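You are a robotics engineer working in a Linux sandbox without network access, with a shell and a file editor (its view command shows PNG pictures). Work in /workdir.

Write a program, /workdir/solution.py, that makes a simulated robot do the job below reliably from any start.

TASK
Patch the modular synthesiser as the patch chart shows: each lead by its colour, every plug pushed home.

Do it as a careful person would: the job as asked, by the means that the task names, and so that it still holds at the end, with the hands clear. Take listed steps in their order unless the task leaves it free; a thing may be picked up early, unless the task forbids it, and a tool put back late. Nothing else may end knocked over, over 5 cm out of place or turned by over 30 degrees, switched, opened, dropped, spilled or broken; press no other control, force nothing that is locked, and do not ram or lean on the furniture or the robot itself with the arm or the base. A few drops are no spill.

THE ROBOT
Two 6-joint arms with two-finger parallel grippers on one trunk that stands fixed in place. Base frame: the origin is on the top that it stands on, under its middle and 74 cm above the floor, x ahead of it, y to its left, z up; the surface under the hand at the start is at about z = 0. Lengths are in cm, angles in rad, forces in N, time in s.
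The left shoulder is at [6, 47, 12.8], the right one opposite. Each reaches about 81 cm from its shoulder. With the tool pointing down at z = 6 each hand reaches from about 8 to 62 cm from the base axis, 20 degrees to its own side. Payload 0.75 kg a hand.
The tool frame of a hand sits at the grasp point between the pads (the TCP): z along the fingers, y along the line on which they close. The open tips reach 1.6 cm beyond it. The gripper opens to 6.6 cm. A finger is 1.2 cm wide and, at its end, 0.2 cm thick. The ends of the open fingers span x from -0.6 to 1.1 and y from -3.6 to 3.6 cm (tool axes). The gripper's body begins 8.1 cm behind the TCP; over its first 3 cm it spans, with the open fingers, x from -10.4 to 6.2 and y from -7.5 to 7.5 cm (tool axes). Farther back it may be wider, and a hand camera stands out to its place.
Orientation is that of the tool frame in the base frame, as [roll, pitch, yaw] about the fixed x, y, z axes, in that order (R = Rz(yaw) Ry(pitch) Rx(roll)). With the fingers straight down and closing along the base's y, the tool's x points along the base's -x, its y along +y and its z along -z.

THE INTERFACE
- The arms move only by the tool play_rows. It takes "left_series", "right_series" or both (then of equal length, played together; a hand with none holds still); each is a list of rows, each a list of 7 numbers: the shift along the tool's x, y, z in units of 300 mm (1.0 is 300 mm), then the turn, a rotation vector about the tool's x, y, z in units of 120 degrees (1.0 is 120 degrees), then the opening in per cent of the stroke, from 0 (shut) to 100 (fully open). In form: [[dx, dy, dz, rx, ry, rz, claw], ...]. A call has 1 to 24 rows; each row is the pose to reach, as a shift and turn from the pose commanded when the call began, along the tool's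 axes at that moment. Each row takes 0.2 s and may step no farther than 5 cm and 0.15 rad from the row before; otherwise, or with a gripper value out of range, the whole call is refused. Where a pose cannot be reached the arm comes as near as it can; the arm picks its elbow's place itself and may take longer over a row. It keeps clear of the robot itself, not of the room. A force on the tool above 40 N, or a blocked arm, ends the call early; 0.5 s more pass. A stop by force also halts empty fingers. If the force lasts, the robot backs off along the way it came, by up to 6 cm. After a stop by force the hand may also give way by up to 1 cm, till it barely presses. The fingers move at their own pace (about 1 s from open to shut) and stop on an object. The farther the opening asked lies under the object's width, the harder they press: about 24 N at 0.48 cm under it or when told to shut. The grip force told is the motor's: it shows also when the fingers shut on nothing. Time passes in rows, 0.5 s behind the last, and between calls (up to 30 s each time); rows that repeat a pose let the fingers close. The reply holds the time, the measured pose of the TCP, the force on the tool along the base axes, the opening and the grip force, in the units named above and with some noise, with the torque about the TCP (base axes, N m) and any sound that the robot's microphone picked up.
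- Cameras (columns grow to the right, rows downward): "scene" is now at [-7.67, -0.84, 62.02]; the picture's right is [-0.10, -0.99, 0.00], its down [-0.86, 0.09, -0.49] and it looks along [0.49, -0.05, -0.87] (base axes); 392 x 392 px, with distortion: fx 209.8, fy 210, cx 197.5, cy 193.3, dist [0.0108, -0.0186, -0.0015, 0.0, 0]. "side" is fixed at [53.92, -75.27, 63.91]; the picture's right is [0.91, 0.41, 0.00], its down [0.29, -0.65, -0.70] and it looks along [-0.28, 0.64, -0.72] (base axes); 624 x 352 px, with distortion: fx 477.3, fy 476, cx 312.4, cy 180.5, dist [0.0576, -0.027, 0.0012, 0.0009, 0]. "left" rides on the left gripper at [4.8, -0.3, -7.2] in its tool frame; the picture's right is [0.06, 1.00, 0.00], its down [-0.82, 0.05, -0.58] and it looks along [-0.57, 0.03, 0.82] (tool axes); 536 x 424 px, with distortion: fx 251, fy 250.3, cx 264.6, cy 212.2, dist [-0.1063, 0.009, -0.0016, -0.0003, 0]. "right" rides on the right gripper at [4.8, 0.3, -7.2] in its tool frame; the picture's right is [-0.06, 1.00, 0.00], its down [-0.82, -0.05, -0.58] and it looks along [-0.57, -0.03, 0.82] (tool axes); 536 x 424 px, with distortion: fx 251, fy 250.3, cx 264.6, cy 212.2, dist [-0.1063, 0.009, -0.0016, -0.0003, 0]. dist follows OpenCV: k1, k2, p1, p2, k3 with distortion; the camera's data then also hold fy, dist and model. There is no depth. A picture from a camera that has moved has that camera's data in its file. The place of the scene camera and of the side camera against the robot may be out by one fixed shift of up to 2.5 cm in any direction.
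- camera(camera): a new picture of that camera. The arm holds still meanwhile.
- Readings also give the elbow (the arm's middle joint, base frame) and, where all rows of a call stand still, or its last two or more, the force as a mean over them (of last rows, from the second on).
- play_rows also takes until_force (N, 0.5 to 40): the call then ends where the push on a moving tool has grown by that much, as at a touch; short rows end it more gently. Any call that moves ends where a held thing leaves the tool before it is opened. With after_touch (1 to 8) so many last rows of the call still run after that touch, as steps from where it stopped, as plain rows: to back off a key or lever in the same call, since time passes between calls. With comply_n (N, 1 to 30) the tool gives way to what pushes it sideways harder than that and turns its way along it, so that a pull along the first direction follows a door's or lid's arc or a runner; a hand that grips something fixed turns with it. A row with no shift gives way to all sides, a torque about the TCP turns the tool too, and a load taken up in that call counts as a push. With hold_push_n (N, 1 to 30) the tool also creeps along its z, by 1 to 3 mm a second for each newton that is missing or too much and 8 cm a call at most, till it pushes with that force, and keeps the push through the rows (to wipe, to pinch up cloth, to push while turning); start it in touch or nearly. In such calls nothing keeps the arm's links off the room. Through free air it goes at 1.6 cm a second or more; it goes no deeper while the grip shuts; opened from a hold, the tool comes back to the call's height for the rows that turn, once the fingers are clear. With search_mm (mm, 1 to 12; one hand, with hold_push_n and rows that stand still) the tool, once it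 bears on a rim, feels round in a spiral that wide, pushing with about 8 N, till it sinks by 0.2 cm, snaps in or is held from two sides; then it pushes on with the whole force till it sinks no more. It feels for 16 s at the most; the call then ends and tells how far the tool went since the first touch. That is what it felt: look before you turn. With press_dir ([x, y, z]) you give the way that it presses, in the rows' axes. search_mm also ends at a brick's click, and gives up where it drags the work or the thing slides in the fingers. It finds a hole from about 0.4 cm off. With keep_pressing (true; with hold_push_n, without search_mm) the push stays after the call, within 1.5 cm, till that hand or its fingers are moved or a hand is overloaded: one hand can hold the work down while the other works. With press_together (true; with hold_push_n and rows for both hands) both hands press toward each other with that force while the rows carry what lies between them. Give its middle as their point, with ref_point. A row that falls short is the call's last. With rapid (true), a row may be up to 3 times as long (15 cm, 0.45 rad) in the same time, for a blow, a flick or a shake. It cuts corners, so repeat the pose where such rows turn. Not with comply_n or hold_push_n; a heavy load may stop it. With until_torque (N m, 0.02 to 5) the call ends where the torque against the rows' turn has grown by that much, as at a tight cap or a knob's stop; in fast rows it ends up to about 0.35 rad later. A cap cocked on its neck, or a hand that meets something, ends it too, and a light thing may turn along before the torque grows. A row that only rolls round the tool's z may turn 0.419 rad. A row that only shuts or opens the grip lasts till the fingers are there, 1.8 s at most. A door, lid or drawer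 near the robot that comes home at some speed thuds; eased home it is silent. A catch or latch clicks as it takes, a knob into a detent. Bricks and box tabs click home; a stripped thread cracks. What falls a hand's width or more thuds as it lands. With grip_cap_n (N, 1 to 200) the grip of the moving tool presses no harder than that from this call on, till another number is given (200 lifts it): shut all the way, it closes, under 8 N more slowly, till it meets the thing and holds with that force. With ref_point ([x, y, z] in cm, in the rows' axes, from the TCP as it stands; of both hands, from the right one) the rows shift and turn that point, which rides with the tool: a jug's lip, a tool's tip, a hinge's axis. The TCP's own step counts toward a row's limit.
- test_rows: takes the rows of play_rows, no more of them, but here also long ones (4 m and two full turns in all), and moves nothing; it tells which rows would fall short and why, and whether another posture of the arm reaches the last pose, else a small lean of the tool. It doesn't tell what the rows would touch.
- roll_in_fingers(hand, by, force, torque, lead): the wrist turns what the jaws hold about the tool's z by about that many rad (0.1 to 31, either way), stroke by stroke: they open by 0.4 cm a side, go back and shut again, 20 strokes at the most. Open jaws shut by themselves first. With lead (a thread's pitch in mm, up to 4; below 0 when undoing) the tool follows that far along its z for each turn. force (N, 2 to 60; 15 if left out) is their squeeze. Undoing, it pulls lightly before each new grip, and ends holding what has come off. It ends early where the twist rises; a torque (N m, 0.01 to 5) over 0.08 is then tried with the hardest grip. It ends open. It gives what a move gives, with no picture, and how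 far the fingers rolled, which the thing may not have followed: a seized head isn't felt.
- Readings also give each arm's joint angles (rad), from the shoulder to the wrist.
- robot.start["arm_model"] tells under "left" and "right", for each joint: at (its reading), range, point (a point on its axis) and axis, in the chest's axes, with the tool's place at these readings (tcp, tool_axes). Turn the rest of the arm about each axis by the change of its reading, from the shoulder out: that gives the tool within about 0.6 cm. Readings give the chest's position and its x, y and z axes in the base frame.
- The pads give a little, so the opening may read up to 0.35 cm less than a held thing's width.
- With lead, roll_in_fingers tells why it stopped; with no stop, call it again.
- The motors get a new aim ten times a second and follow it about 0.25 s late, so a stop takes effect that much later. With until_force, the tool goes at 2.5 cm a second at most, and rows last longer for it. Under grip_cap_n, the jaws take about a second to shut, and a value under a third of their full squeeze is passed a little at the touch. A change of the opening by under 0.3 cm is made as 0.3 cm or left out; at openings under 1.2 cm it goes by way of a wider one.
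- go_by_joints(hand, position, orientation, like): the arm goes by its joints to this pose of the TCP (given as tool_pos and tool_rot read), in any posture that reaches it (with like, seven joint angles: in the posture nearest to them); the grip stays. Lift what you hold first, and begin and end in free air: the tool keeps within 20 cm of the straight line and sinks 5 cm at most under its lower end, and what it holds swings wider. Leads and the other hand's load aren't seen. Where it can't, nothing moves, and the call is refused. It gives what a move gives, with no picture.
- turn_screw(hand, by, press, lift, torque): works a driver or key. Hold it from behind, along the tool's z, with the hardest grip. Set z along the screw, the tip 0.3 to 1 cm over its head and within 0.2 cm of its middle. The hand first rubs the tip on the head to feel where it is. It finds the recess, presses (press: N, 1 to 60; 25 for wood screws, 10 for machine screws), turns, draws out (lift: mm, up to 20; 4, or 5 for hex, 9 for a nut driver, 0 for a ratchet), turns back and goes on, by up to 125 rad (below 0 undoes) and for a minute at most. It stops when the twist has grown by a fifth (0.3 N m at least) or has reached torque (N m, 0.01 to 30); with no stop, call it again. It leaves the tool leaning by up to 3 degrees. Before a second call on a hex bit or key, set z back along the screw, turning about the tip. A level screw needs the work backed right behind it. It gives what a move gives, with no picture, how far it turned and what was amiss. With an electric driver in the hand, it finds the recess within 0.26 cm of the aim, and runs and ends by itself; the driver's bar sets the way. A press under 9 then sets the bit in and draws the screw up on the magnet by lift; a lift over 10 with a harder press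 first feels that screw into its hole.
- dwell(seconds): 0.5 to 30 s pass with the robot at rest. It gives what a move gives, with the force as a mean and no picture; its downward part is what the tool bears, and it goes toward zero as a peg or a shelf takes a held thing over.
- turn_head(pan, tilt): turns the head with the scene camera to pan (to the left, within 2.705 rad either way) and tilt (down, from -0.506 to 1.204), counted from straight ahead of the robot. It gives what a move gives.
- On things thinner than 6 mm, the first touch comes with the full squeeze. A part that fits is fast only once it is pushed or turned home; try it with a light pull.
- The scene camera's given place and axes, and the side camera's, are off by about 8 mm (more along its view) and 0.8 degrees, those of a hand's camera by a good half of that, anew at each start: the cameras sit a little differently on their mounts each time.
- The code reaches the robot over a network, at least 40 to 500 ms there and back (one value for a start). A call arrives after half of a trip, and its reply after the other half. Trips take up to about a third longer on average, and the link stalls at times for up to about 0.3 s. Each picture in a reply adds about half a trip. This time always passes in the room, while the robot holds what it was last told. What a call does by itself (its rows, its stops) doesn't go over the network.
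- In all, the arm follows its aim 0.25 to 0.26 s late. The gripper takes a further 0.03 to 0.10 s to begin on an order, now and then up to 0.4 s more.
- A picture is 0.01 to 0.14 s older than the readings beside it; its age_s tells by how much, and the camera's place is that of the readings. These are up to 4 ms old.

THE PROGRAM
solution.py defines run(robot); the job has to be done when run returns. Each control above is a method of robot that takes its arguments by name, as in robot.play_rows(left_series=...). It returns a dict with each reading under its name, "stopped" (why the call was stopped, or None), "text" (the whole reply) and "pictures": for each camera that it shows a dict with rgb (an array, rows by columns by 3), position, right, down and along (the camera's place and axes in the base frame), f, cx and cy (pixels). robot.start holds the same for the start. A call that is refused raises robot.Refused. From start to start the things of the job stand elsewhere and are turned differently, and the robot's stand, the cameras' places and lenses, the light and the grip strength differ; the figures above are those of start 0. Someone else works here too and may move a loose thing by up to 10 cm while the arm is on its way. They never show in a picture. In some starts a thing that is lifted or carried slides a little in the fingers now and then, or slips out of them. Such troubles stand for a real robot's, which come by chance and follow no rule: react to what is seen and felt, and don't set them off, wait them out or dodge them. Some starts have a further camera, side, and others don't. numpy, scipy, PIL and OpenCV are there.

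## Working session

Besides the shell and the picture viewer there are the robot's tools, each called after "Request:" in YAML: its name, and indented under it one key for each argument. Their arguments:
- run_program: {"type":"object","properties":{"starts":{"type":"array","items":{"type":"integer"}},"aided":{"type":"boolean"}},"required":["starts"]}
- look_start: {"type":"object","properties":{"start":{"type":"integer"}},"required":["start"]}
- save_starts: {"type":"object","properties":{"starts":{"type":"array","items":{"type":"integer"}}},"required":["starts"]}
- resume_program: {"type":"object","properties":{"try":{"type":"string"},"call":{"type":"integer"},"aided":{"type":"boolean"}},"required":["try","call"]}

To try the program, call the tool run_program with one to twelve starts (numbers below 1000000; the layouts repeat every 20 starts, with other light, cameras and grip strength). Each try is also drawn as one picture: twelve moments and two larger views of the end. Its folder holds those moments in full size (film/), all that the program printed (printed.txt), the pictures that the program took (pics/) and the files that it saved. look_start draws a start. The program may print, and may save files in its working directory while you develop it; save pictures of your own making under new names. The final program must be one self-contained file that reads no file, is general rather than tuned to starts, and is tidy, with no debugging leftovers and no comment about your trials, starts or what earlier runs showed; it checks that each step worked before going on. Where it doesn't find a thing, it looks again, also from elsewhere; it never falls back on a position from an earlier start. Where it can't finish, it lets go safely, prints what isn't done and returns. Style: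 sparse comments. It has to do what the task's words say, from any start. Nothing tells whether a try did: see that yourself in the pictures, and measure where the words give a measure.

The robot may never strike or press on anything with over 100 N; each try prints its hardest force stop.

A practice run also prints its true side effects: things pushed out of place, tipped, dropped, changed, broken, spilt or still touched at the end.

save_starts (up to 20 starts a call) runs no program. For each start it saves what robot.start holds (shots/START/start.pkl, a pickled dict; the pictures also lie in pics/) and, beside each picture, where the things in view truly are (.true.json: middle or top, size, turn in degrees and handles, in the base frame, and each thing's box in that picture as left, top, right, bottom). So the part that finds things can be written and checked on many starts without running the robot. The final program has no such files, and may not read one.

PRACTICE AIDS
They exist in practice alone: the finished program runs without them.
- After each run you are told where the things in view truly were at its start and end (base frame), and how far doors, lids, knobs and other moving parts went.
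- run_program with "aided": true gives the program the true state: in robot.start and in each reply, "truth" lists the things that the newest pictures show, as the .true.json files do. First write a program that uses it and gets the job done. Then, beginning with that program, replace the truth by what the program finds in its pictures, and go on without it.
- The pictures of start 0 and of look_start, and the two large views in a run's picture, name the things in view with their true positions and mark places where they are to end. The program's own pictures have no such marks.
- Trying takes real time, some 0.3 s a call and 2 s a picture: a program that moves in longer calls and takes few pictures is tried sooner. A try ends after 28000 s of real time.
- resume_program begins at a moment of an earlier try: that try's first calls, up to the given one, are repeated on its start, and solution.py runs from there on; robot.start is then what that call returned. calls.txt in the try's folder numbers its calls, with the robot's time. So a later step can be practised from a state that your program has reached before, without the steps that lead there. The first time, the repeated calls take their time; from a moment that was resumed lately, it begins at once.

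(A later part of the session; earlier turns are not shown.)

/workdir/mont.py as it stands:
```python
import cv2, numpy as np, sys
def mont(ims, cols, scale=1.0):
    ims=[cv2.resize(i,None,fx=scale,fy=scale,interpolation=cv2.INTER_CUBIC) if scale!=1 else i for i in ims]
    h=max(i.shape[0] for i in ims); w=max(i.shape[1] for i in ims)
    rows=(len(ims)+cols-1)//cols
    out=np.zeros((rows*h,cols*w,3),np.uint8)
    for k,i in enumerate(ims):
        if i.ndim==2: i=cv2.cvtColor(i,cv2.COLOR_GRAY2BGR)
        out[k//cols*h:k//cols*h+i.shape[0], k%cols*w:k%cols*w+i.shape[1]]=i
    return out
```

```bash
cd /workdir && sed -n 1,420p s5_job.py
```

```text
# ---------------------------------------------------------------- the job

LEAN = 50
UPRIGHT_AXIS = np.array([np.sin(np.radians(LEAN)), 0, np.cos(np.radians(LEAN))])
PADS = np.array([0.4, 0, 0.6])
GRIP_FROM_FACE = 1.75
HANDOVER = np.array([19.0, 0.0, 21.5])
OVER_CABLES = 22
PATIENCE = 12


def cheapest(options, possible=lambda choice: True):
    return next((choice for _, choice in sorted(options, key=lambda option: option[0]) if possible(choice)), None)


def between_pads(plug):
    """A plug's pose in the tool frame once the fingers have shut on it."""
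    axis = unit(plug.R[:, 2] * [1, 0, 1])
    return plug_at(plug @ [0, 0, -GRIP_FROM_FACE] * [1, 0, 1] + axis * (GRIP_FROM_FACE - BODY / 2), axis)


def grip_angle(arm):
    return np.degrees(np.arctan2(arm.plug.R[0, 2], arm.plug.R[2, 2]))


def backed(tool, back, up=0.0):
    return tool.moved(up * UP - back * tool.R[:, 2])


class Job:
    def __init__(self, robot):
        self.rig, self.room = Rig(robot), Room()
        self.patch = self.scene = None
        self.pinched = []

    # ------------------------------------------------------------ getting to know the place

    def calibrate(self, arm, pic):
        """Finds the hand camera's true place from the open fingers in its picture."""
        eye, _, share = finger_outline(STROKE).fit(pic, arm.mount, 0.55, 0.008)
        note('fingers', arm.side, share, eye.p - arm.mount.p)  #dev
        if share > arm.eye_quality:
            arm.eye, arm.eye_quality = eye, share
        pic.pose = pic.tool @ arm.eye
        return pic

    def survey(self):
        self.scene = self.rig.survey()
        self.scene.pose = self.scene.pose.moved(self.room.scene_shift)
        seen = self.room.locate_synth(self.scene)
        self.room.locate_chart(self.scene)
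        return seen

    def prepare(self):
        rig, room = self.rig, self.room
        pics = [self.calibrate(arm, rig.look(arm)) for arm in rig.arms]
        self.park()
        for pan, tilt in ((0, 0.95), (0.25, 0.85), (-0.25, 0.85), (0, 1.05)):
            seen = self.survey()
            if seen and room.chart:
                room.align_scene(seen, pics)
                self.survey()
                return self.study_chart()
            rig.robot.turn_head(pan=pan, tilt=tilt)
        raise Setback('the synthesiser or its chart is not found')

    def study_chart(self):
        rig, room = self.rig, self.room
        middle = room.chart @ [0, 18, 0]
        for x, aside in ((30, 0), (26, 8), (33, -8), (22, -4), (35, 5)):
            for arm in sorted(rig.arms, key=lambda arm: -arm.sign * (middle[1] + aside)):
                place = np.array([x, middle[1] + aside, 29])
                tool = Pose(place, tool_axes(heading_of(middle - place), 55))
                if arm.reaches(tool):
                    self.travel({arm: tool, rig.other(arm): self.parked(rig.other(arm))})
                    pic = self.calibrate(arm, rig.look(arm))
                    eye, _, share = CHART.fit(pic, room.chart.inv() @ pic.pose, 2, 0.06, 35)
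                    self.patch = share > 0.5 and read_chart(pic, eye)
                    note('chart read', share, self.patch)  #dev
                    if self.patch:
                        return
                    break
        raise Setback('the chart cannot be read')

    # ------------------------------------------------------------ moving about

    def travel(self, goals, speed=4.5):
        """Takes the hands to their goals by way of a height that clears what stands on the table."""
        paths = {}
        for arm, goal in goals.items():
            ends = [[backed(end, 4), backed(end, 4, OVER_CABLES - backed(end, 4).p[2])] if backed(end, 4).p[2] < OVER_CABLES else []
                    for end in (arm.tool, goal)]
            stops = ends[0] + ends[1][::-1] if np.linalg.norm((goal.p - arm.tool.p)[:2]) > 8 else []
            paths[arm] = arm.path(*filter(arm.reaches, stops), goal)
        self.rig.follow_apart(paths, speed)

    def parked(self, arm):
        return Pose([37, 38 * arm.sign, 26], tool_axes(0, 0))

    def park(self):
        self.travel({arm: self.parked(arm) for arm in self.rig.arms})

    def aside(self, arm, place):
        """Where the hand waits while the other one works at the place."""
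        if place[1] * arm.sign > -14:
            return self.parked(arm)
        return Pose([21, 17 * arm.sign, 27], tool_axes(-50 * arm.sign, 5))

    def viewpoint(self, arm, target):
        """A pose from which the hand camera sees the target between the open fingers."""
        options = []
        outward = heading_of(target - arm.chain.points[1])
        for heading in (0, outward / 2, outward):
            for lean in (0, 15, -15, 30, -30):
                R = tool_axes(heading, lean)
                sight = unit(R @ (PADS + [0, 0, 0.5] - arm.eye.p))
                tool = Pose(target - sight * max(16, (15 - target[2]) / -sight[2]), R)
                options.append((self.room.crowding(tool) + (lean / 15) ** 2 + (heading / 60) ** 2, tool))
        return cheapest(options, arm.reaches)

    # ------------------------------------------------------------ picking a lead up

    def grounded(self, plug, pic):
        """The plug shifted along the line of sight onto what it lies on, unless it is plainly higher."""
        sight = middle_of(plug) - pic.pose.p
        height = middle_of(plug)[2] - RADIUS - self.room.floor_at(middle_of(plug))
        return plug.moved(sight * height / -sight[2]) if -2.5 < height < -0.1 * sight[2] else plug

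    def lying_plugs(self, pic, colour, height):
        found = []
        radius = 0.3 * pic.data['f'] * -pic.pose.R[2, 2] / (pic.pose.p[2] - height)
        for middle, end in thick_spots(pic, colour, radius)[:5]:
            middle = self.room.resting_point(pic, middle)
            along = pic.on_level(end, pic.pose, middle[2]) - middle
            fits = [fit_plug(colour, [(pic, pic.pose)], plug_at(middle, way * along), 0.8, 0.12) for way in (1, -1)]
            plug, (share,) = max(fits, key=lambda fit: fit[1])
            mark_plug(pic, pic.pose, plug)  #dev
            note('lying', middle_of(plug), plug.R[:, 2], [fit[1] for fit in fits])  #dev
            if share > 0.6:
                found.append((self.grounded(plug, pic), share))
        return found

    def pinch(self, plug, way, lean):
        """The tool pose that takes a lying plug, the fingertips just pressing on what it lies on."""
        R = tool_axes(heading_of(-way * plug.R[:, 2]), lean)
        depth = RADIUS + 0.2 - 0.54 * abs(np.sin(np.radians(lean)))
        return Pose(middle_of(plug) + R[:, 2] * depth / -R[2, 2] - R @ [0.46, 0, 1.6], R)

    def best_pinch(self, arm, pic, plugs):
        options = []
        landing = np.array([(x, y, 0.3) for x in (-0.7, 0, 0.7) for y in (-1.7, -1.35, -1, 1, 1.35, 1.7)])
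        for plug, share in plugs:
            beside = Pose(middle_of(plug), tool_axes(heading_of(plug.R[:, 2]), 0)) @ landing
            clutter = (sample(pic.vivid, pic.project(beside, pic.pose), 0) > 0.5).mean()
            tried = sum(np.linalg.norm(middle_of(plug) - place) < 2 for place in self.pinched)
            for way in (1, -1):
                for lean in (0, 10, -10, 20, -20, 30, -30):
                    tool = self.pinch(plug, way, lean)
                    if self.room.gaps(tool)[:4].min() > 0 and hand_distance(tool, self.room.standing((1, 3))) > 0.8:
                        cost = 12 * clutter + 6 * tried - 10 * share + (lean / 18) ** 2 + 8 * (way < 0)
                        options.append((self.room.crowding(tool) + cost, (plug, way, lean)))
        return cheapest(options, lambda pinch: all(arm.reaches(self.pinch(*pinch).moved(up * UP)) for up in (0, 7)))

    def places(self, colour):
        """Where to look for the lead: as the scene showed it, as it shows it now, then all over the table."""
        if not self.pinched:
            yield from lead_places(self.scene, colour, self.room.chart)[:1]
        self.park()
        self.survey()
        yield from lead_places(self.scene, colour, self.room.chart)
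        for x, y in ((14, 0), (16, 22), (36, 28), (48, 18), (32, 8), (32, -8), (46, -4), (44, -28), (30, -30), (16, -22)):
            yield np.array([x, y, RADIUS])

    def fetch(self, colour):
        rig = self.rig
        for arm in rig.arms:
            arm.opening = STROKE
        for place in self.places(colour):
            arm = rig.left if place[1] > 0 else rig.right
            for retry in range(3):
                tool = self.viewpoint(arm, place)
                if tool is None:
                    break
                self.travel({arm: tool, rig.other(arm): self.aside(rig.other(arm), place)})
                pic = rig.look(arm)
                plugs = self.lying_plugs(pic, colour, RADIUS + self.room.floor_at(place))
                pinch = self.best_pinch(arm, pic, plugs)
                if pinch:
                    return self.pick(arm, colour, *pinch)
                seen = [middle_of(plug) for plug, _ in plugs] + lead_places(pic, colour, self.room.chart)
                if not seen:
                    break
                place = seen[0]
                if retry or plugs:
                    arm = rig.other(arm)
        raise Setback(f'the {colour} lead is not found where it can be taken')

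    def pick(self, arm, colour, plug, way, lean):
        rig = self.rig
        note('pinch', arm.side, way, lean)  #dev
        self.pinched.append(middle_of(plug))
        arm.opening = 2.8
        self.travel({arm: self.pinch(plug, way, lean).moved(6 * UP)})
        for height, options in ((2.2, {}), (0, {'until_force': 15, 'free': False})):
            pic = rig.look(arm)
            plug, (share,) = fit_plug(colour, [(pic, pic.pose)], plug, 0.8, 0.08)
            mark_plug(pic, pic.pose, plug)  #dev
            note('closer', middle_of(plug), plug.R[:, 2], share)  #dev
            if share < 0.55:
                raise Setback('the plug is not where it was')
            plug = self.grounded(plug, pic)
            rig.go(arm, self.pinch(plug, way, lean).moved(height * UP), speed=1.5, **options)
        rig.grip(arm, 0)
        note('pinched', arm.width, arm.force, arm.tool.p - self.pinch(plug, way, lean).p)  #dev
        arm.plug, arm.upright = arm.tool.inv() @ plug, False
        if not 0.5 < arm.width < 1.1:
            rig.grip(arm, 2.8)
        rig.go(arm, arm.tool.moved(6 * UP), speed=2, free=False)
        if not arm.holds:
            raise Setback('the plug was missed')
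        self.lift(arm)

    def lift(self, arm):
        """Raises the lead as straight up as the arm can, and carries it high over the synthesiser."""
        shoulder = arm.chain.points[1] * [1, 1, 0]
        outward = arm.tool.p * [1, 1, 0] - shoulder
        reach = np.clip(np.linalg.norm(outward), 39, 47)
        bearings = np.linspace(heading_of(outward), heading_of(HANDOVER - shoulder), 4)[:3]
        self.rig.go(arm, *[Pose(shoulder + reach * toward(bearing) + 43.5 * UP, tool_axes(bearing, 35)) for bearing in bearings], speed=4)

    def put_down(self):
        """Lays what the hands hold on the table in front of the synthesiser."""
        rig = self.rig
        holders = [arm for arm in rig.arms if arm.holds]
        if len(holders) == 2:
            self.come_abreast()
            rig.move({arm: Pose([12, 6.5 * arm.sign, 5], tool_axes(-75 * arm.sign, 25)) for arm in holders}, 2)
        elif holders and holders[0].tool.p[2] > OVER_CABLES:
            arm, = holders
            self.travel({arm: self.high_pose(arm), rig.other(arm): self.parked(rig.other(arm))})
            rig.go(arm, *[Pose([14, y * arm.sign, z], tool_axes(-80 * arm.sign, 15)) for y, z in ((4, 20), (13, 4))], speed=2)
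        for arm in holders:
            self.let_go(arm)

    # ------------------------------------------------------------ from hand to hand

    def high_pose(self, arm):
        """The tool pose from which the lead's other plug hangs at the hand-over place."""
        angle, heading = grip_angle(arm), -100 * arm.sign
        above, lean = (np.interp(abs(angle), [LEAN, 90], span) for span in ([16.5, 20.5], [17, 32]))
        return Pose(HANDOVER + above * UP - 5.7 * (angle > 0) * toward(heading), tool_axes(heading, lean))

    def low_pose(self, arm, plug, back=0.0):
        """The tool pose that takes a hanging plug, or stands back from it; rolled, so that its bracket passes the cable."""
        ahead = toward(-55 * arm.sign)
        slant = np.clip(np.degrees(np.arctan2(plug.R[:, 2] @ ahead, -plug.R[2, 2])), -8, 18)
        R = turn(0.33 * arm.sign * ahead) @ tool_axes(heading_of(ahead), LEAN + slant)
        return Pose(plug @ [0, 0, -GRIP_FROM_FACE] - R @ PADS - back * ahead, R)

    def hanging_plug(self, pic, colour, expected):
        found = []
        distance = np.linalg.norm(expected - pic.pose.p)
        for spot in thick_spots(pic, colour, 0.27 * pic.data['f'] / (distance + 4))[:4]:
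            middle, end = (pic.pose.p + distance * pic.ray(px, pic.pose) for px in spot)
            if np.linalg.norm(middle - expected) < 10:
                guess = plug_at(middle, (end - middle) * np.sign(middle[2] - end[2]))
                plug, (share,) = fit_plug(colour, [(pic, pic.pose)], guess, 2, 0.12)
                if share > 0.55:
                    mark_plug(pic, pic.pose, plug)  #dev
                    note('hanging', middle_of(plug), plug.R[:, 2], share, true_plugs(colour))  #dev
                    found.append((-share, plug))
        return cheapest(found)

    def take(self, arm, colour):
        """Takes the plug that hangs from the other hand."""
        rig, holder = self.rig, self.rig.other(arm)
        arm.opening = STROKE
        for offset in ([0, 0, 0], [2, -2 * arm.sign, 3], [0, 2 * arm.sign, -3]):
            expected = HANDOVER + offset
            self.travel({holder: self.high_pose(holder), arm: self.low_pose(arm, plug_at(expected, -UP), 7)}, speed=3.5)
            plug = holder.holds and self.hanging_plug(rig.look(arm), colour, expected)
            if plug or not holder.holds:
                break
        for lower in (0, 0.6):
            arm.opening = 3.2
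            for back in (3, 0, 0, 0):
                if not plug or not holder.holds:
                    raise Setback('no plug hangs there')
                goal = self.low_pose(arm, plug, back).moved(-lower * UP)
                note('take', *arm.tool.gap(goal), hands_apart(goal, holder.tool))  #dev
                if hands_apart(goal, holder.tool) < 1:
                    raise Setback('the plug hangs too near the other hand')
                rig.go(arm, goal, speed=2)
                plug = self.hanging_plug(rig.look(arm), colour, middle_of(plug))
                if plug and arm.tool.gap(self.low_pose(arm, plug).moved(-lower * UP))[0] < 0.35:
                    break
            if not plug:
                break
            rig.grip(arm, 0)
            arm.plug, arm.upright = between_pads(arm.tool.inv() @ plug), True
            note('taken', arm.width, arm.plug.p, grip_angle(arm))  #dev
            if arm.width > 0.7:
                return
            rig.grip(arm, 3.2)
        raise Setback('the hanging plug was missed')

    def abreast(self, arm, height):
        return Pose([HANDOVER[0], 7.5 * arm.sign, np.clip(height, 25, 36)], tool_axes(-55 * arm.sign, 33))

    def come_abreast(self):
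        """The hands that hold a lead draw apart, and then come level."""
        self.rig.move({arm: self.abreast(arm, arm.tool.p[2]) for arm in self.rig.arms})
        self.rig.move({arm: self.abreast(arm, 28) for arm in self.rig.arms})

    def swap(self, arm):
        """The hand comes below the other one and lets its plug hang."""
        rig, holder = self.rig, self.rig.other(arm)
        goals = {arm: Pose(HANDOVER + [0, 2 * arm.sign, 2.5], tool_axes(-55 * arm.sign, 55)), holder: self.high_pose(holder)}
        rig.move({hand: self.abreast(hand, hand.tool.p[2]) for hand in rig.arms})
        rig.move({hand: self.abreast(hand, goal.p[2]) for hand, goal in goals.items()})
        rig.move(goals)
        if holder.holds:
            rig.grip(arm, STROKE)

    # ------------------------------------------------------------ seeing the panel

    def register(self, arm, pic):
        """The camera's pose in the panel's frame; None if the panel is not made out."""
        synth = self.room.synth
        guesses = [(synth.moved(ahead * synth.R[:, 1]), 1.2, 0.05) for ahead in (0, -2, 2)]
        if arm.panel is not None:
            shift, angle = arm.panel_from.gap(pic.tool)
            guesses.insert(0, (arm.panel, min(0.15 + 0.05 * shift + angle, 1.0), min(0.012 + 0.05 * angle + 0.001 * shift, 0.04)))
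        fits = []
        for panel, shift, swing in guesses:
            eye, met, share = PANEL.fit(pic, panel.inv() @ pic.pose, shift, swing)
            note('panel', arm.side, met, share, (pic.pose @ eye.inv()).p)  #dev
            if met > 70 and share > 0.42:
                fits.append((-met, eye))
                if share > 0.55:
                    break
        eye = cheapest(fits)
        if eye is not None:
            mark(pic, pic.project(PANEL.P, eye))  #dev
            arm.panel, arm.panel_from = pic.pose @ eye.inv(), pic.tool
        return eye

    def view(self, arm):
        """A picture of the panel with the camera's pose in its frame, or None."""
        pic = self.rig.look(arm)
        eye = self.register(arm, pic)
        return eye and (pic, eye)

    def measure(self, arm, colour):
        """The held plug's pose in the panel's frame, from both hand cameras."""
        own = self.view(arm)
        if not own:
            raise Setback('the panel is not made out')
        views = [view for view in (own, self.view(self.rig.other(arm))) if view]
        tool = own[1] @ arm.eye.inv()
        for shift, swing in ((0.25, 0.1), (0.7, 0.2)):
            plug, shares = fit_plug(colour, views, tool @ arm.plug, shift, swing, floor=0.1)
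            for pic, eye in views: mark_plug(pic, eye, plug)  #dev
            held = tool.inv() @ plug
            note('plug', shares, 'in hand', held.p, held.R[:, 2], 'face', plug.p, 'axis', plug.R[:2, 2], true_plugs(colour))  #dev
            if shares[0] > 0.4:
                arm.plug = held
                return plug
        arm.upright = False
        raise Setback('the held plug is not made out')

    def proud_by(self, views, colour, jack):
        """How far the plug in the jack stands proud of the panel; None if no such plug is seen there."""
        guess = plug_at(jack_point(jack) + UP * (BODY / 2 + 0.25), -UP)
        fits = [fit_plug(colour, [view], guess, [0.05, 0.05, 0.35], 0.03, floor=0.1) for view in views if view]
        for view, fit in zip(filter(None, views), fits): mark_plug(*view, fit[0])  #dev
        note('proud', colour, jack, [(round(fit[0].p[2], 2), round(fit[1][0], 2)) for fit in fits])  #dev
        return cheapest([(-share, plug.p[2]) for plug, (share,) in fits if share > 0.3])

    def overlook(self, arm, across, height):
        """A pose in front of the synthesiser from which the hand camera sees the jacks."""
        options = []
        for swing in (0, 15, 30, 45):
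            heading = self.room.ahead() - swing * arm.sign
            place = self.room.synth @ [across, -2, height] - 10.5 * toward(heading)
            options.append((swing, Pose(place, tool_axes(heading, 42))))
        return cheapest(options, lambda tool: arm.reaches(tool) and self.room.gaps(tool).min() > 3)

    def inspect(self):
        """Looks at every plug that was put in, and strikes off those that are not home."""
        rig, room = self.rig, self.room
        views, heights = [], dict.fromkeys(room.plugs)
        for arm in rig.arms:
            arm.opening = STROKE
        for arm, across, height in ((rig.left, -7, 11), (rig.right, 3, 11), (rig.left, -2, 14), (rig.right, 8, 14)):
            tool = self.overlook(arm, across, height)
            doubtful = [jack for jack, proud in heights.items() if proud is None or proud > 0.2]
            if tool and doubtful:
                self.travel({arm: tool, rig.other(arm): self.parked(rig.other(arm))})
                views.append(self.view(arm))
                heights.update({jack: self.proud_by(views, room.plugs[jack], jack) for jack in doubtful})
        for jack, proud in heights.items() if sum(map(bool, views)) > 1 else ():
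            if proud is None or proud > 0.3:
                room.home.discard(jack)
            if proud is None:
                del room.plugs[jack]

    # ------------------------------------------------------------ plugging in

    def at_jack(self, arm, jack):
        """The tool pose that holds a plug seated in the jack, clear of the plugs around it."""
        options = []
        for swing in (0, 10, -10, 20, -20, 30, -30):
            R = tool_axes(self.room.ahead() / 2 - 20 * arm.sign + swing, LEAN)
            tool = Pose(self.room.synth @ jack_point(jack) - R @ (PADS + GRIP_FROM_FACE * UPRIGHT_AXIS), R)
            tight = max(2 - hand_distance(tool, self.room.standing((1, 2, 3, 4), jack)), 0)
            options.append(((swing / 20) ** 2 + 5 * tight ** 2, tool))
        tool = cheapest(options, lambda tool: arm.reaches(tool) and arm.reaches(tool.moved(6 * UP)))
```

```bash
cd /workdir && sed -n 420,647p s5_job.py; cat devhooks.py build.py e6.py n.sh show.py crop.py
```

```text
        tool = cheapest(options, lambda tool: arm.reaches(tool) and arm.reaches(tool.moved(6 * UP)))
        if tool is None:
            raise Setback('the jack is out of reach')
        return tool

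    def watch_pose(self, arm, jack, worker):
        """A pose from which the hand camera sees, from the side, the plug that the other hand brings to the jack."""
        target = self.room.synth @ (jack_point(jack) + 2 * UP)
        along = heading_of(worker.R[:, 2])
        cables, bodies = self.room.cables(), self.room.standing((1, 2, 3))
        options = []
        for heading in along - arm.sign * np.arange(20, 111, 15):
            for lean in (15, 25, 35, 45, 55):
                R = tool_axes(heading, lean)
                for sight in unit(np.array([[-0.35, -0.5, 1], [0.35, -0.5, 1]])) @ (R @ arm.eye.R).T:
                    across = abs(np.sin(np.radians(heading_of(sight) - along)))
                    before = bodies[(bodies - target) @ sight < 0] - target
                    hidden = np.linalg.norm(np.cross(before, sight), axis=1).min(initial=9) < 1.2
                    for distance in (14, 17, 20, 23):
                        tool = Pose(target - distance * sight - R @ arm.eye.p, R)
                        if tool.p[2] > 13 and (np.linalg.norm(tool.p - worker.p) < 14 or not arm.holds):
                            tight = max(3 - min(hand_distance(tool.moved(-down * UP), cables) for down in (0, 2.5 * arm.holds)), 0)
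                            blur = distance / (across + 0.01) / np.sqrt(np.linalg.norm(sight[:2]))
                            options.append((blur + 2 * tight ** 2 + 12 * hidden, tool))

        def possible(tool):
            apart = min(hands_apart(tool, pose) for pose in (worker, backed(worker, 0, 5), backed(worker, 5)))
            return apart > 2.5 and self.room.gaps(tool).min() > 2.5 and arm.reaches(tool)

        tool = cheapest(options, possible)
        if tool is None:
            raise Setback('there is no place to watch from')
        note('watch', self.room.synth.inv() @ tool.p - jack_point(jack), heading_of(tool.R[:, 2]), degrees_between(tool.R[:, 2], -UP))  #dev
        return tool

    def approach(self, arm, jack):
        """Brings the hand to where it sees the jack, and the other one to where it can watch."""
        rig, other = self.rig, self.rig.other(arm)
        home = self.at_jack(arm, jack)
        goals = {arm: backed(home, 3.5, 2), other: self.watch_pose(other, jack, home)}
        if max(hand.tool.p[2] for hand in rig.arms) > 32 and other.holds:
            self.come_abreast()
        rig.move({hand: next(filter(hand.reaches, [backed(goal, 4, 3), backed(goal, 0, 4)]), goal) for hand, goal in goals.items()})
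        rig.move(goals)
        checkpoint(self, f'over {jack}')  #dev
        return home

    def corrected(self, arm, plug, tip, righting=1.0):
        """The tool pose that stands the plug upright with its tip at this point of the panel."""
        Q = turn(righting * arm.panel.R @ turn_of(turn_onto(plug.R[:, 2], -UP)))
        tool, point = arm.panel_from, arm.plug @ [0, 0, PIN]
        return Pose(tool @ point + self.room.synth.R @ (tip - plug @ [0, 0, PIN]) - Q @ tool.R @ point, Q @ tool.R)

    def hover(self, arm, colour, hole):
        """Stands the plug upright just over the hole, and returns its pose there."""
        plug = self.measure(arm, colour)
        for _ in range(3):
            if not 28 < grip_angle(arm) < 70 or (arm.plug.p - PADS) @ arm.plug.R[:, 2] < 0.9:
                arm.upright = False
                raise Setback('the plug sits badly in the fingers')
            self.rig.lower_onto(arm, self.corrected(arm, plug, hole + 0.55 * UP))
            plug = self.measure(arm, colour)
            miss = plug @ [0, 0, PIN] - hole
            note('HOVER', miss, degrees_between(plug.R[:, 2], -UP), 'angle', grip_angle(arm))  #dev
            if np.linalg.norm(miss[:2]) < 0.25 and degrees_between(plug.R[:, 2], -UP) < 4:
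                break
        return plug

    def push_home(self, arm, mouth):
        """Keeps the hand on the jack's axis, and pushes and stirs until the plug snaps in or will go no farther."""
        rig = self.rig
        snaps, rest = rig.snaps, arm.force[2]
        depth, gain, load, stirred = mouth.p[2] - arm.tool.p[2], 1.0, 0.0, False
        for _ in range(26):
            stirred = not stirred and gain < 0.1 and load > (4 if depth < 0.45 else 9)
            if depth < -0.15:
                onward = arm.shifting(-UP * (0.28 if np.linalg.norm((arm.tool.p - mouth.p)[:2]) < 0.13 else 0.1))
            else:
                onward = arm.shifting(-UP * (0.28 if depth < 0.2 else 0.4)) if gain > 0.12 else arm.pressing(3.5)
            if stirred:
                rig.stir(arm, 0.5)
            else:
                rig.nudge(arm, arm.joints(mouth.moved(-depth * UP)) - arm.q + onward)
            depth, gain, load = mouth.p[2] - arm.tool.p[2], mouth.p[2] - arm.tool.p[2] - depth, arm.force[2] - rest
            note('stir' if stirred else 'push', arm.tool.p - mouth.p, arm.force, arm.width)  #dev
            if rig.snaps > snaps or not arm.holds or depth > 2.1 or load > (11 if depth < 0.45 else 25):
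                break
        rig.relax(arm)
        return rig.snaps > snaps

    def let_go(self, arm):
        self.rig.grip(arm, 2.4)
        self.rig.go(arm, backed(arm.tool, 5), speed=3, free=False)

    def release(self, arm, colour, jack, snapped):
        """Lets go of a plug that is in the jack, and sees whether it is home."""
        room = self.room
        room.plugs[jack] = colour
        if snapped:
            room.home.add(jack)
        self.let_go(arm)
        proud = self.proud_by([self.view(arm)], colour, jack)
        if proud is None and not snapped:
            del room.plugs[jack]
            raise Setback('the plug is not in its jack')
        if proud is not None and proud > (0.3 if snapped else 0.15):
            room.home.discard(jack)
            raise Setback('the plug is not home')
        room.home.add(jack)

    def insert(self, arm, colour, jack):
        hole = jack_point(jack)
        self.approach(arm, jack)
        for _ in range(3):
            snapped = self.push_home(arm, self.corrected(arm, self.hover(arm, colour, hole), hole, 0.3))
            if snapped or not arm.holds:
                return self.release(arm, colour, jack, snapped)
            tip = self.measure(arm, colour) @ [0, 0, PIN] - hole
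            note('NO SNAP', tip)  #dev
            if tip[2] < -0.5 and np.linalg.norm(tip[:2]) < 0.35:
                return self.release(arm, colour, jack, False)
            self.rig.go(arm, backed(arm.tool, 0, 2), backed(arm.tool, 2, 3), speed=1, free=False)
        arm.upright = False
        raise Setback('the plug does not go in')

    def regrip(self, colour, jack):
        """Shuts a free hand on the plug that stands in the jack."""
        rig = self.rig
        arm = min(rig.arms, key=lambda arm: (arm.holds, arm.sign * (jack[0] - 2)))
        arm.opening = 2.6
        home = self.room.synth.inv() @ self.approach(arm, jack)
        for back in (2, 0):
            proud = self.proud_by([self.view(arm), self.view(rig.other(arm))], colour, jack)
            if proud is None:
                del self.room.plugs[jack]
                self.room.home.discard(jack)
                raise Setback('the plug is not in its jack')
            rig.go(arm, backed(arm.panel @ home, back, proud), speed=1.5)
        rig.grip(arm, 0)
        arm.plug, arm.upright = plug_at(PADS + (GRIP_FROM_FACE - BODY / 2) * UPRIGHT_AXIS, UPRIGHT_AXIS), True
        note('regripped', arm.width)  #dev
        if arm.width < 0.6:
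            self.let_go(arm)
            raise Setback('the standing plug was missed')
        return arm, proud

    def press(self, colour, jack):
        arm, proud = self.regrip(colour, jack)
        snapped = False
        try:
            snapped = self.push_home(arm, arm.tool.moved((PIN - proud) * UP))
        finally:
            self.release(arm, colour, jack, snapped)

    def unplug(self, colour, jack):
        rig = self.rig
        arm, _ = self.regrip(colour, jack)
        start, pops = arm.tool, rig.pops
        del self.room.plugs[jack]
        self.room.home.discard(jack)
        for _ in range(12):
            height = arm.tool.p[2] - start.p[2]
            if height > 1.6 or not arm.holds:
                break
            onward = arm.pressing(-4) if height < 0.5 else arm.shifting(0.6 * UP)
            rig.nudge(arm, arm.joints(start.moved(height * UP)) - arm.q + onward)
            note('pull', arm.tool.p - start.p, arm.force, arm.width)  #dev
        rig.pops = pops
        rig.relax(arm)
        if height <= 1.6 or not arm.holds:
            return self.release(arm, colour, jack, False)
        rig.go(arm, backed(arm.tool, 0, 2), backed(arm.tool, 4, 4), speed=1.5)
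        if not rig.other(arm).holds:
            self.travel({rig.other(arm): self.aside(rig.other(arm), [0, 20 * arm.sign])})
            self.lift(arm)

    # ------------------------------------------------------------ the whole job

    def done(self, colour):
        return self.room.home.issuperset(self.patch[colour])

    def step(self, colour, setbacks):
        """Does the next thing that the lead needs."""
        rig, room = self.rig, self.room
        jacks = sorted(self.patch[colour])
        filled = [jack for jack in jacks if jack in room.plugs]
        proud = [jack for jack in filled if jack not in room.home]
        holders = [arm for arm in rig.arms if arm.holds]
        if proud:
            self.press(colour, proud[0])
        elif filled and holders and holders[0].upright:
            self.insert(holders[0], colour, jacks[jacks[0] in filled])
        elif filled:
            self.unplug(colour, filled[0])
        elif not holders:
            self.fetch(colour)
        elif len(holders) == 1:
            self.take(rig.other(holders[0]), colour)
        elif not all(arm.upright for arm in holders):
            self.swap(min(holders, key=lambda arm: arm.upright))
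        else:
            arm, jack = min(zip(rig.arms, jacks), key=lambda pair: pair[1][1])
            self.insert(arm, colour, jack)

    def connect(self, colour):
        self.pinched = []
        setbacks = 0
        while not self.done(colour) and setbacks < PATIENCE:
            try:
                self.step(colour, setbacks)
            except Setback as setback:
                print(f'{colour} lead: {setback}')
                note('SETBACK', colour, setback)  #dev
                setbacks += 1
                if setbacks > DEV_PATIENCE: raise  #dev
            checkpoint(self, colour)  #dev

    def work(self):
        for colour in self.patch:
            self.connect(colour)
        self.inspect()
        self.park()


def run(robot):
    job = Job(robot)
    job.prepare()
    job.work()


import pickle, time, os, traceback
np.set_printoptions(precision=2, suppress=True, linewidth=220)
LOG = []
NOTES = open('notes.txt', 'w')
NOW = dict(t=0, calls=0, pics=0, truth=[])


def note(*a):
    print(f"[{NOW['calls']} p{NOW['pics']}]", *[round(x, 2) if isinstance(x, float) else x for x in a], file=NOTES, flush=True)


def trace_play(rig, aims, reply):
    for arm in aims:
        LOG.append(dict(call=NOW['calls'], side=arm.side, aim=arm.aim, q=arm.q, force=arm.force, width=arm.width, sag=arm.sag,
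                        mean=reply.get(arm.side + '_mean force'), moment=reply[arm.side + '_moment'], p=arm.tool.p, R=arm.tool.R))
    extra = [l for l in reply['text'].split('\n') if not l.startswith(('left_', 'right_', 'chest', 'head', 't:', 'left joints', 'right joints'))]
    if extra:
        note('TEXT', extra)


def trace_look(rig, arm, pic):
    pic.number = NOW['pics']
    LOG.append(dict(call=NOW['calls'], pic=NOW['pics'], look=arm.side, eye=(pic.pose.p, pic.pose.R), tool=(pic.tool.p, pic.tool.R), truth=NOW['truth']))


def mark(pic, px, colour=(0, 255, 0)):
    LOG.append(dict(pic=getattr(pic, 'number', 0), marks=(px.astype('f4'), colour)))


def mark_plug(pic, eye, plug):
    mark(pic, pic.project(np.r_[silhouette(plug.p, plug.R[:, 2], eye)[0], [plug @ [0, 0, PIN]]], eye), (255, 255, 0))


def true_plugs(colour):
    return [(t['centre'], t['tilt']) for t in NOW['truth'] if t['name'] == colour + ' plug']


class Counted:
    def __init__(self, robot):
        self.r, self.start, self.Refused = robot, robot.start, robot.Refused

    def __getattr__(self, name):
        def call(**kw):
            o = getattr(self.r, name)(**kw)
            NOW['calls'] += 1
            NOW['pics'] += name == 'camera'
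            NOW['t'] = o.get('t', NOW['t'])
            if o.get('truth') and name == 'camera':
                NOW['truth'] = o['truth']
            return o
        return call


def checkpoint(job, label):
    robot, job.rig.robot = job.rig.robot, None
    scene = job.scene
    with open(f"state_{NOW['calls']}.pkl", 'wb') as f:
        P = pickle.Pickler(f)
        P.dump(flatten(job, {}))
    job.rig.robot = robot
    note('CHECKPOINT', label, 't', NOW['t'])


def flatten(o, seen):
    if isinstance(o, Picture):
        return {'__pic': {**o.data, 'position': o.pose.p}}
    if type(o).__name__ in ('Pose', 'Arm', 'Chain', 'Rig', 'Job', 'Room'):
        if id(o) not in seen:
            seen[id(o)] = d = {'__cls': type(o).__name__}
            d.update({k: flatten(v, seen) for k, v in vars(o).items()})
        return seen[id(o)]
    if isinstance(o, (list, tuple)):
        return type(o)(flatten(v, seen) for v in o)
    if isinstance(o, dict):
        return {k: flatten(v, seen) for k, v in o.items()}
    return o


def inflate(o, seen):
    if isinstance(o, dict) and '__pic' in o:
        return Picture(o['__pic'])
    if isinstance(o, dict) and '__cls' in o:
        if id(o) not in seen:
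            seen[id(o)] = x = object.__new__(globals()[o['__cls']])
            x.__dict__.update({k: inflate(v, seen) for k, v in o.items() if k != '__cls'})
        return seen[id(o)]
    if isinstance(o, (list, tuple)):
        return type(o)(inflate(v, seen) for v in o)
    if isinstance(o, dict):
        return {k: inflate(v, seen) for k, v in o.items()}
    return o


real_run = globals().get('run')


def run(robot):
    robot = Counted(robot)
    t0 = time.time()
    try:
        if 'STATE' in globals():
            import base64
            NOW['calls'] = STATE[0]
            job = inflate(pickle.loads(base64.b64decode(STATE[1])), {})
            job.rig.robot = robot
            resumed(job)
        else:
            (globals().get('experiment') or real_run)(robot)
    except Exception:
        note(traceback.format_exc())
        print(traceback.format_exc().splitlines()[-1])
    finally:
        note('t', NOW['t'], 'real time', time.time() - t0, 'cpu', time.process_time())
        pickle.dump(LOG, open('log.pkl', 'wb'))
DEV_PATIENCE = 3
import sys,glob,re,base64
args=sys.argv[1:]
src=''.join(open(f).read() for f in sorted(glob.glob('s[0-9]_*.py')))
if args and args[0]=='final':
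    src=''.join(l for l in src.splitlines(True) if not l.rstrip().endswith('#dev'))
else:
    src+=open('devhooks.py').read()
    for a in args:
        if a.endswith('.py'): src+='\n'+open(a).read()
        elif ':' in a:
            r,c=a.split(':'); f=glob.glob(f'runs/{r}*/state_{c}.pkl')[0]
            src+=f'\nSTATE=({c},{base64.b64encode(open(f,"rb").read())!r})\n'
compile(src,'solution.py','exec'); open('solution.py','w').write(src); print(len(src.splitlines()),'lines')
def resumed(job): job.work()
#!/bin/bash
# n.sh [run] [grep pattern] : condensed notes
d=$(ls -td runs/*|head -1); [ "$1" != last ] && d=$(ls -td runs/$1*|head -1)
grep -v '^  ' $d/notes.txt | grep -E "${2:-.}" | sed 's/np.float64//g; s/  */ /g; s/\[ /[/g' | cut -c1-${W:-200}
exec(open('dev2.py').read())
r=sys.argv[1]; cols=int(sys.argv[2]); sc=float(sys.argv[3]); F=picfiles(r); ks=[]
for a in sys.argv[4:]:
    a=[int(x) for x in a.split('-')]; ks+=range(a[0],min(a[-1],len(F)-1)+1)
marks={}
if os.path.exists(rundir(r)+'/log.pkl'):
    for e in runlog(r):
        if 'marks' in e: marks.setdefault(e['pic'],[]).append(e['marks'])
ims=[]
for k in ks:
    i=cv2.imread(F[k]); i=cv2.resize((255*(i/255.)**0.75).astype('uint8'),None,fx=sc,fy=sc,interpolation=cv2.INTER_CUBIC if sc>1 else cv2.INTER_AREA)
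    for px,c in marks.get(k,[]): dots(i,px,sc,c,.6)
    if os.environ.get('TOP'): i=i[:int(int(os.environ['TOP'])*sc)].copy()
    cv2.putText(i,f"p{k} {F[k].split('_')[-1][:-4]}",(4,16),0,0.55,(0,255,255),1); ims.append(i)
cv2.imwrite('v/a.png',mont(ims,cols))
exec(open('dev2.py').read())
# crop.py run cols scale halfw halfh nomarks ks...   (centred on the plug marks)
r=sys.argv[1]; cols=int(sys.argv[2]); sc=float(sys.argv[3]); hw,hh=int(sys.argv[4]),int(sys.argv[5]); F=picfiles(r); ks=[]
for a in sys.argv[7:]:
    a=[int(x) for x in a.split('-')]; ks+=range(a[0],min(a[-1],len(F)-1)+1)
marks={}
for e in runlog(r):
    if 'marks' in e: marks.setdefault(e['pic'],[]).append(e['marks'])
ims=[]
for k in ks:
    i=cv2.imread(F[k]); i=cv2.resize((255*(i/255.)**0.6).astype('uint8'),None,fx=sc,fy=sc,interpolation=cv2.INTER_CUBIC)
    pl=[px for px,c in marks.get(k,[]) if c==(255,255,0)]
    c=(pl[-1].mean(0)+pl[-1][-1])/2 if pl else np.array([265,110])
    if sys.argv[6]=='1':
        for px,col in marks.get(k,[]): dots(i,px,sc,col,.6)
    x0=int(np.clip(c[0]-hw,0,536-2*hw)*sc); y0=int(np.clip(c[1]-hh,0,424-2*hh)*sc)
    i=i[y0:y0+int(2*hh*sc),x0:x0+int(2*hw*sc)][::-1,::-1].copy()
    cv2.putText(i,f"p{k}",(4,16),0,0.55,(0,255,255),1); ims.append(i)
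cv2.imwrite('v/a.png',mont(ims,cols))
```

```bash
cd /workdir && cat dev2.py; W=190 ./n.sh 019 'hanging|take|Setback|setback|pic' | head -150
```

```text
import json,pickle,glob,time,sys,os
from mont import mont
for _f in sorted(glob.glob('s[0-9]_*.py')): exec(compile(open(_f).read(),_f,'exec'))
np.set_printoptions(precision=3,suppress=True,linewidth=200)
def load(path):
    j=json.load(open(path.replace('.png','.json')))
    j={k:(np.array(v,float) if isinstance(v,list) else v) for k,v in j.items()}
    j['rgb']=cv2.imread(path)[:,:,::-1].copy()
    return Picture(j)
def start(s): return pickle.load(open(f'shots/{s}/start.pkl','rb'))
def truth(s):
    th={}
    for f in sorted(glob.glob(f'shots/{s}/pics/*.true.json')):
        for t in json.load(open(f))['things']: th[(t['name'],tuple(t['centre']))]=t
    return list(th.values())
def toolpose(o,n): return Pose(o[n+'_tool_pos'],Rotation.from_euler('xyz',o[n+'_tool_rot']).as_matrix())
def canvas(pic,sc=1.5,gamma=.75):
    im=cv2.resize(pic.data['rgb'][:,:,::-1],None,fx=sc,fy=sc,interpolation=cv2.INTER_CUBIC); return (255*(im/255.)**gamma).astype('uint8')
def dots(im,px,sc,c=(0,255,0),r=1):
    for x in np.reshape(px,(-1,2)): cv2.circle(im,tuple(int(v) for v in np.clip(((x+.5)*sc-.5)*8,-9e4,9e4).round()),int(r*8),c,-1,cv2.LINE_AA,3)
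def rundir(r): return sorted(glob.glob('runs/*'),key=os.path.getmtime)[-1] if r=='last' else sorted(glob.glob(f'runs/{r}*'))[0]
def picfiles(r): return [None]+[f for f in sorted(glob.glob(rundir(r)+'/pics/*.png'),key=lambda f:int(f.split('/')[-1].split('_')[0])) if '/000_' not in f]
def runlog(r): return pickle.load(open(rundir(r)+'/log.pkl','rb'))
def runpic(r,k):
    pic=load(picfiles(r)[k])
    for e in runlog(r):
        if e.get('pic')==k and 'look' in e: pic.pose,pic.tool,pic.truth=Pose(*e['eye']),Pose(*e['tool']),e['truth']
    return pic
[19 p9] hanging [17.96 0.63 20.59] [0.01 0.17 -0.98] 1.0 [([20.7, 6.0, 39.6], 63), ([18.9, 0.2, 20.5], 8)]
[19 p9] take 3.74 0.16 10.75
[21 p10] hanging [17.95 0.21 20.58] [-0.03 0.11 -0.99] 0.9 [([20.7, 6.0, 39.7], 63), ([18.4, -0.3, 20.5], 7)]
[21 p10] take 2.68 0.08 7.48
[23 p11] hanging [18.03 0.09 20.71] [-0.05 0.08 -1. ] 0.9 [([20.7, 6.0, 39.7], 63), ([18.4, -0.3, 20.5], 7)]
[23 p11] take 0.39 0.04 7.05
[25 p12] hanging [18.12 0.18 20.67] [-0.08 0.07 -0.99] 0.78 [([20.7, 6.0, 39.7], 63), ([18.4, -0.3, 20.5], 7)]
[26 p12] taken 0.81 [1.76 0. 1.8 ] 51.6
[32 p13] hanging [17.27 -2.4 19.16] [-0.25 0.03 -0.97] 0.9 [([18.7, -0.9, 19.0], 14), ([20.5, -6.7, 36.7], 38)]
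[32 p13] take 5.84 0.13 5.27
[34 p14] hanging [17.57 -1.82 19.28] [-0.27 -0.06 -0.96] 0.8 [([18.9, -0.9, 19.0], 14), ([20.5, -6.7, 36.7], 38)]
[34 p14] hanging [17.58 -1.85 19.2 ] [-0.08 -0.25 -0.97] 0.8 [([18.9, -0.9, 19.0], 14), ([20.5, -6.7, 36.7], 38)]
[34 p14] take 2.61 0.02 3.29
[36 p15] hanging [18.17 -2.59 19.45] [-0.24 -0.08 -0.97] 0.8 [([19.5, -1.7, 19.1], 15), ([20.5, -6.7, 36.7], 38)]
[36 p15] take 0.85 0.04 2.94
[38 p16] hanging [18.58 -3.2 19.23] [-0.26 -0.06 -0.96] 0.7 [([19.9, -2.3, 18.8], 16), ([20.5, -6.7, 36.7], 38)]
[38 p16] hanging [18.48 -3.12 19.15] [0.01 -0.34 -0.94] 0.8 [([19.9, -2.3, 18.8], 16), ([20.5, -6.7, 36.7], 38)]
[38 p16] take 0.5 0.37 7.3
[40 p17] hanging [17.58 -2.09 18.99] [-0.05 -0.25 -0.97] 0.9 [([19.1, -1.6, 19.1], 15), ([20.5, -6.8, 36.8], 38)]
[40 p17] hanging [17.52 -2.06 18.8 ] [0.19 -0.63 -0.75] 0.58 [([19.1, -1.6, 19.1], 15), ([20.5, -6.8, 36.8], 38)]
[40 p17] hanging [17.59 -2.11 18.98] [-0.13 -0.13 -0.98] 0.72 [([19.1, -1.6, 19.1], 15), ([20.5, -6.8, 36.8], 38)]
[41 p17] taken 0.37 [2.23 -0. 0.54] 54.57
[42 p17] take 4.1 0.1 10.11
[44 p18] hanging [17.5 -1.9 18.78] [-0.13 -0.15 -0.98] 0.86 [([19.1, -1.3, 18.9], 14), ([20.5, -6.8, 36.8], 38)]
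[44 p18] take 3.05 0.13 5.91
[46 p19] hanging [17.6 -1.83 19.11] [-0.14 -0.15 -0.98] 0.86 [([19.1, -1.3, 18.9], 14), ([20.5, -6.8, 36.8], 38)]
[46 p19] hanging [17.62 -1.87 19.07] [0.02 -0.33 -0.94] 0.88 [([19.1, -1.3, 18.9], 14), ([20.5, -6.8, 36.8], 38)]
[46 p19] take 0.46 0.23 8.96
[48 p20] hanging [17.69 -1.73 18.75] [-0.04 -0.27 -0.96] 0.98 [([19.2, -1.3, 18.9], 14), ([20.5, -6.8, 36.8], 38)]
[48 p20] hanging [17.68 -1.72 18.73] [-0.15 -0.1 -0.98] 0.78 [([19.2, -1.3, 18.9], 14), ([20.5, -6.8, 36.8], 38)]
[49 p20] taken 0.84 [1.39 0. 1.54] 53.25
[120 p36] hanging [19.27 -0.98 21.08] [-0.13 0.04 -0.99] 0.76 [([20.0, -6.0, 38.8], 55), ([21.2, -0.3, 21.0], 10)]
[120 p36] take 5.26 0.11 5.8
[122 p37] hanging [19.57 -0.5 21.31] [-0.14 0.06 -0.99] 0.76 [([20.0, -6.0, 38.9], 55), ([21.0, 0.3, 20.9], 8)]
[122 p37] hanging [19.47 -0.39 21.26] [0.14 -0.24 -0.96] 0.76 [([20.0, -6.0, 38.9], 55), ([21.0, 0.3, 20.9], 8)]
[122 p37] take 2.9 0.03 3.41
[124 p38] hanging [19.9 -0.78 21.32] [-0.15 0.07 -0.99] 0.72 [([20.1, -6.0, 38.9], 54), ([21.2, 0.1, 20.9], 7)]
[124 p38] hanging [19.83 -0.74 21.14] [0.17 -0.27 -0.95] 0.7 [([20.1, -6.0, 38.9], 54), ([21.2, 0.1, 20.9], 7)]
[124 p38] take 0.57 0.01 3.06
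[126 p39] hanging [20.45 -1.31 21.32] [-0.14 0.07 -0.99] 0.7 [([20.1, -6.0, 38.9], 54), ([21.7, -0.4, 20.9], 8)]
[126 p39] hanging [20.36 -1.23 21.15] [0.18 -0.29 -0.94] 0.76 [([20.1, -6.0, 38.9], 54), ([21.7, -0.4, 20.9], 8)]
[127 p39] taken 0.84 [0.81 -0. 2.55] 20.49
[137 p42] hanging [17.31 1.79 20.74] [-0.1 0.09 -0.99] 1.0 [([18.9, 2.2, 20.7], 16), ([21.1, 6.4, 35.5], 15)]
[137 p42] hanging [17.33 1.82 20.76] [-0.01 0.26 -0.97] 1.0 [([18.9, 2.2, 20.7], 16), ([21.1, 6.4, 35.5], 15)]
[137 p42] take 7.21 0.02 7.45
[141 p44] hanging [17.58 2.2 21.09] [-0.14 0.06 -0.99] 1.0 [([18.9, 2.3, 20.8], 15), ([20.7, 6.6, 36.4], 15)]
[141 p44] take 5.55 0.03 6.23
[149 p48] hanging [17.36 1.55 20.03] [-0.13 0.07 -0.99] 1.0 [([19.1, 2.2, 19.9], 16), ([20.7, 6.5, 35.7], 16)]
[149 p48] hanging [17.38 1.58 20.04] [-0.04 0.24 -0.97] 1.0 [([19.1, 2.2, 19.9], 16), ([20.7, 6.5, 35.7], 16)]
[149 p48] take 7.24 0.01 7.06
[151 p49] hanging [18.01 2.25 20.31] [-0.18 0.1 -0.98] 0.92 [([19.1, 2.2, 19.9], 16), ([20.7, 6.5, 35.6], 16)]
[151 p49] take 3.83 0.02 3.06
[153 p50] hanging [18.51 2.58 20.19] [-0. 0.23 -0.97] 0.86 [([19.0, 2.3, 19.8], 15), ([20.7, 6.5, 35.6], 16)]
[153 p50] take 0.37 0.22 5.67
[155 p51] hanging [18.42 2.54 20.08] [0.03 0.3 -0.95] 1.0 [([19.0, 2.5, 19.8], 16), ([20.7, 6.5, 35.6], 16)]
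[156 p51] taken 0.81 [1.63 0. 1.74] 44.0
[209 p63] hanging [16.92 -2.17 20.57] [-0.3 -0.01 -0.95] 0.72 [([20.4, -6.7, 36.2], 41), ([18.2, -0.6, 20.2], 46)]
[209 p63] take 5.55 0.13 5.17
<run_path>.Setback: no plug hangs there
```

```bash
cd /workdir && python3 show.py 019 4 0.9 9-20
```

```text
(no output)
```

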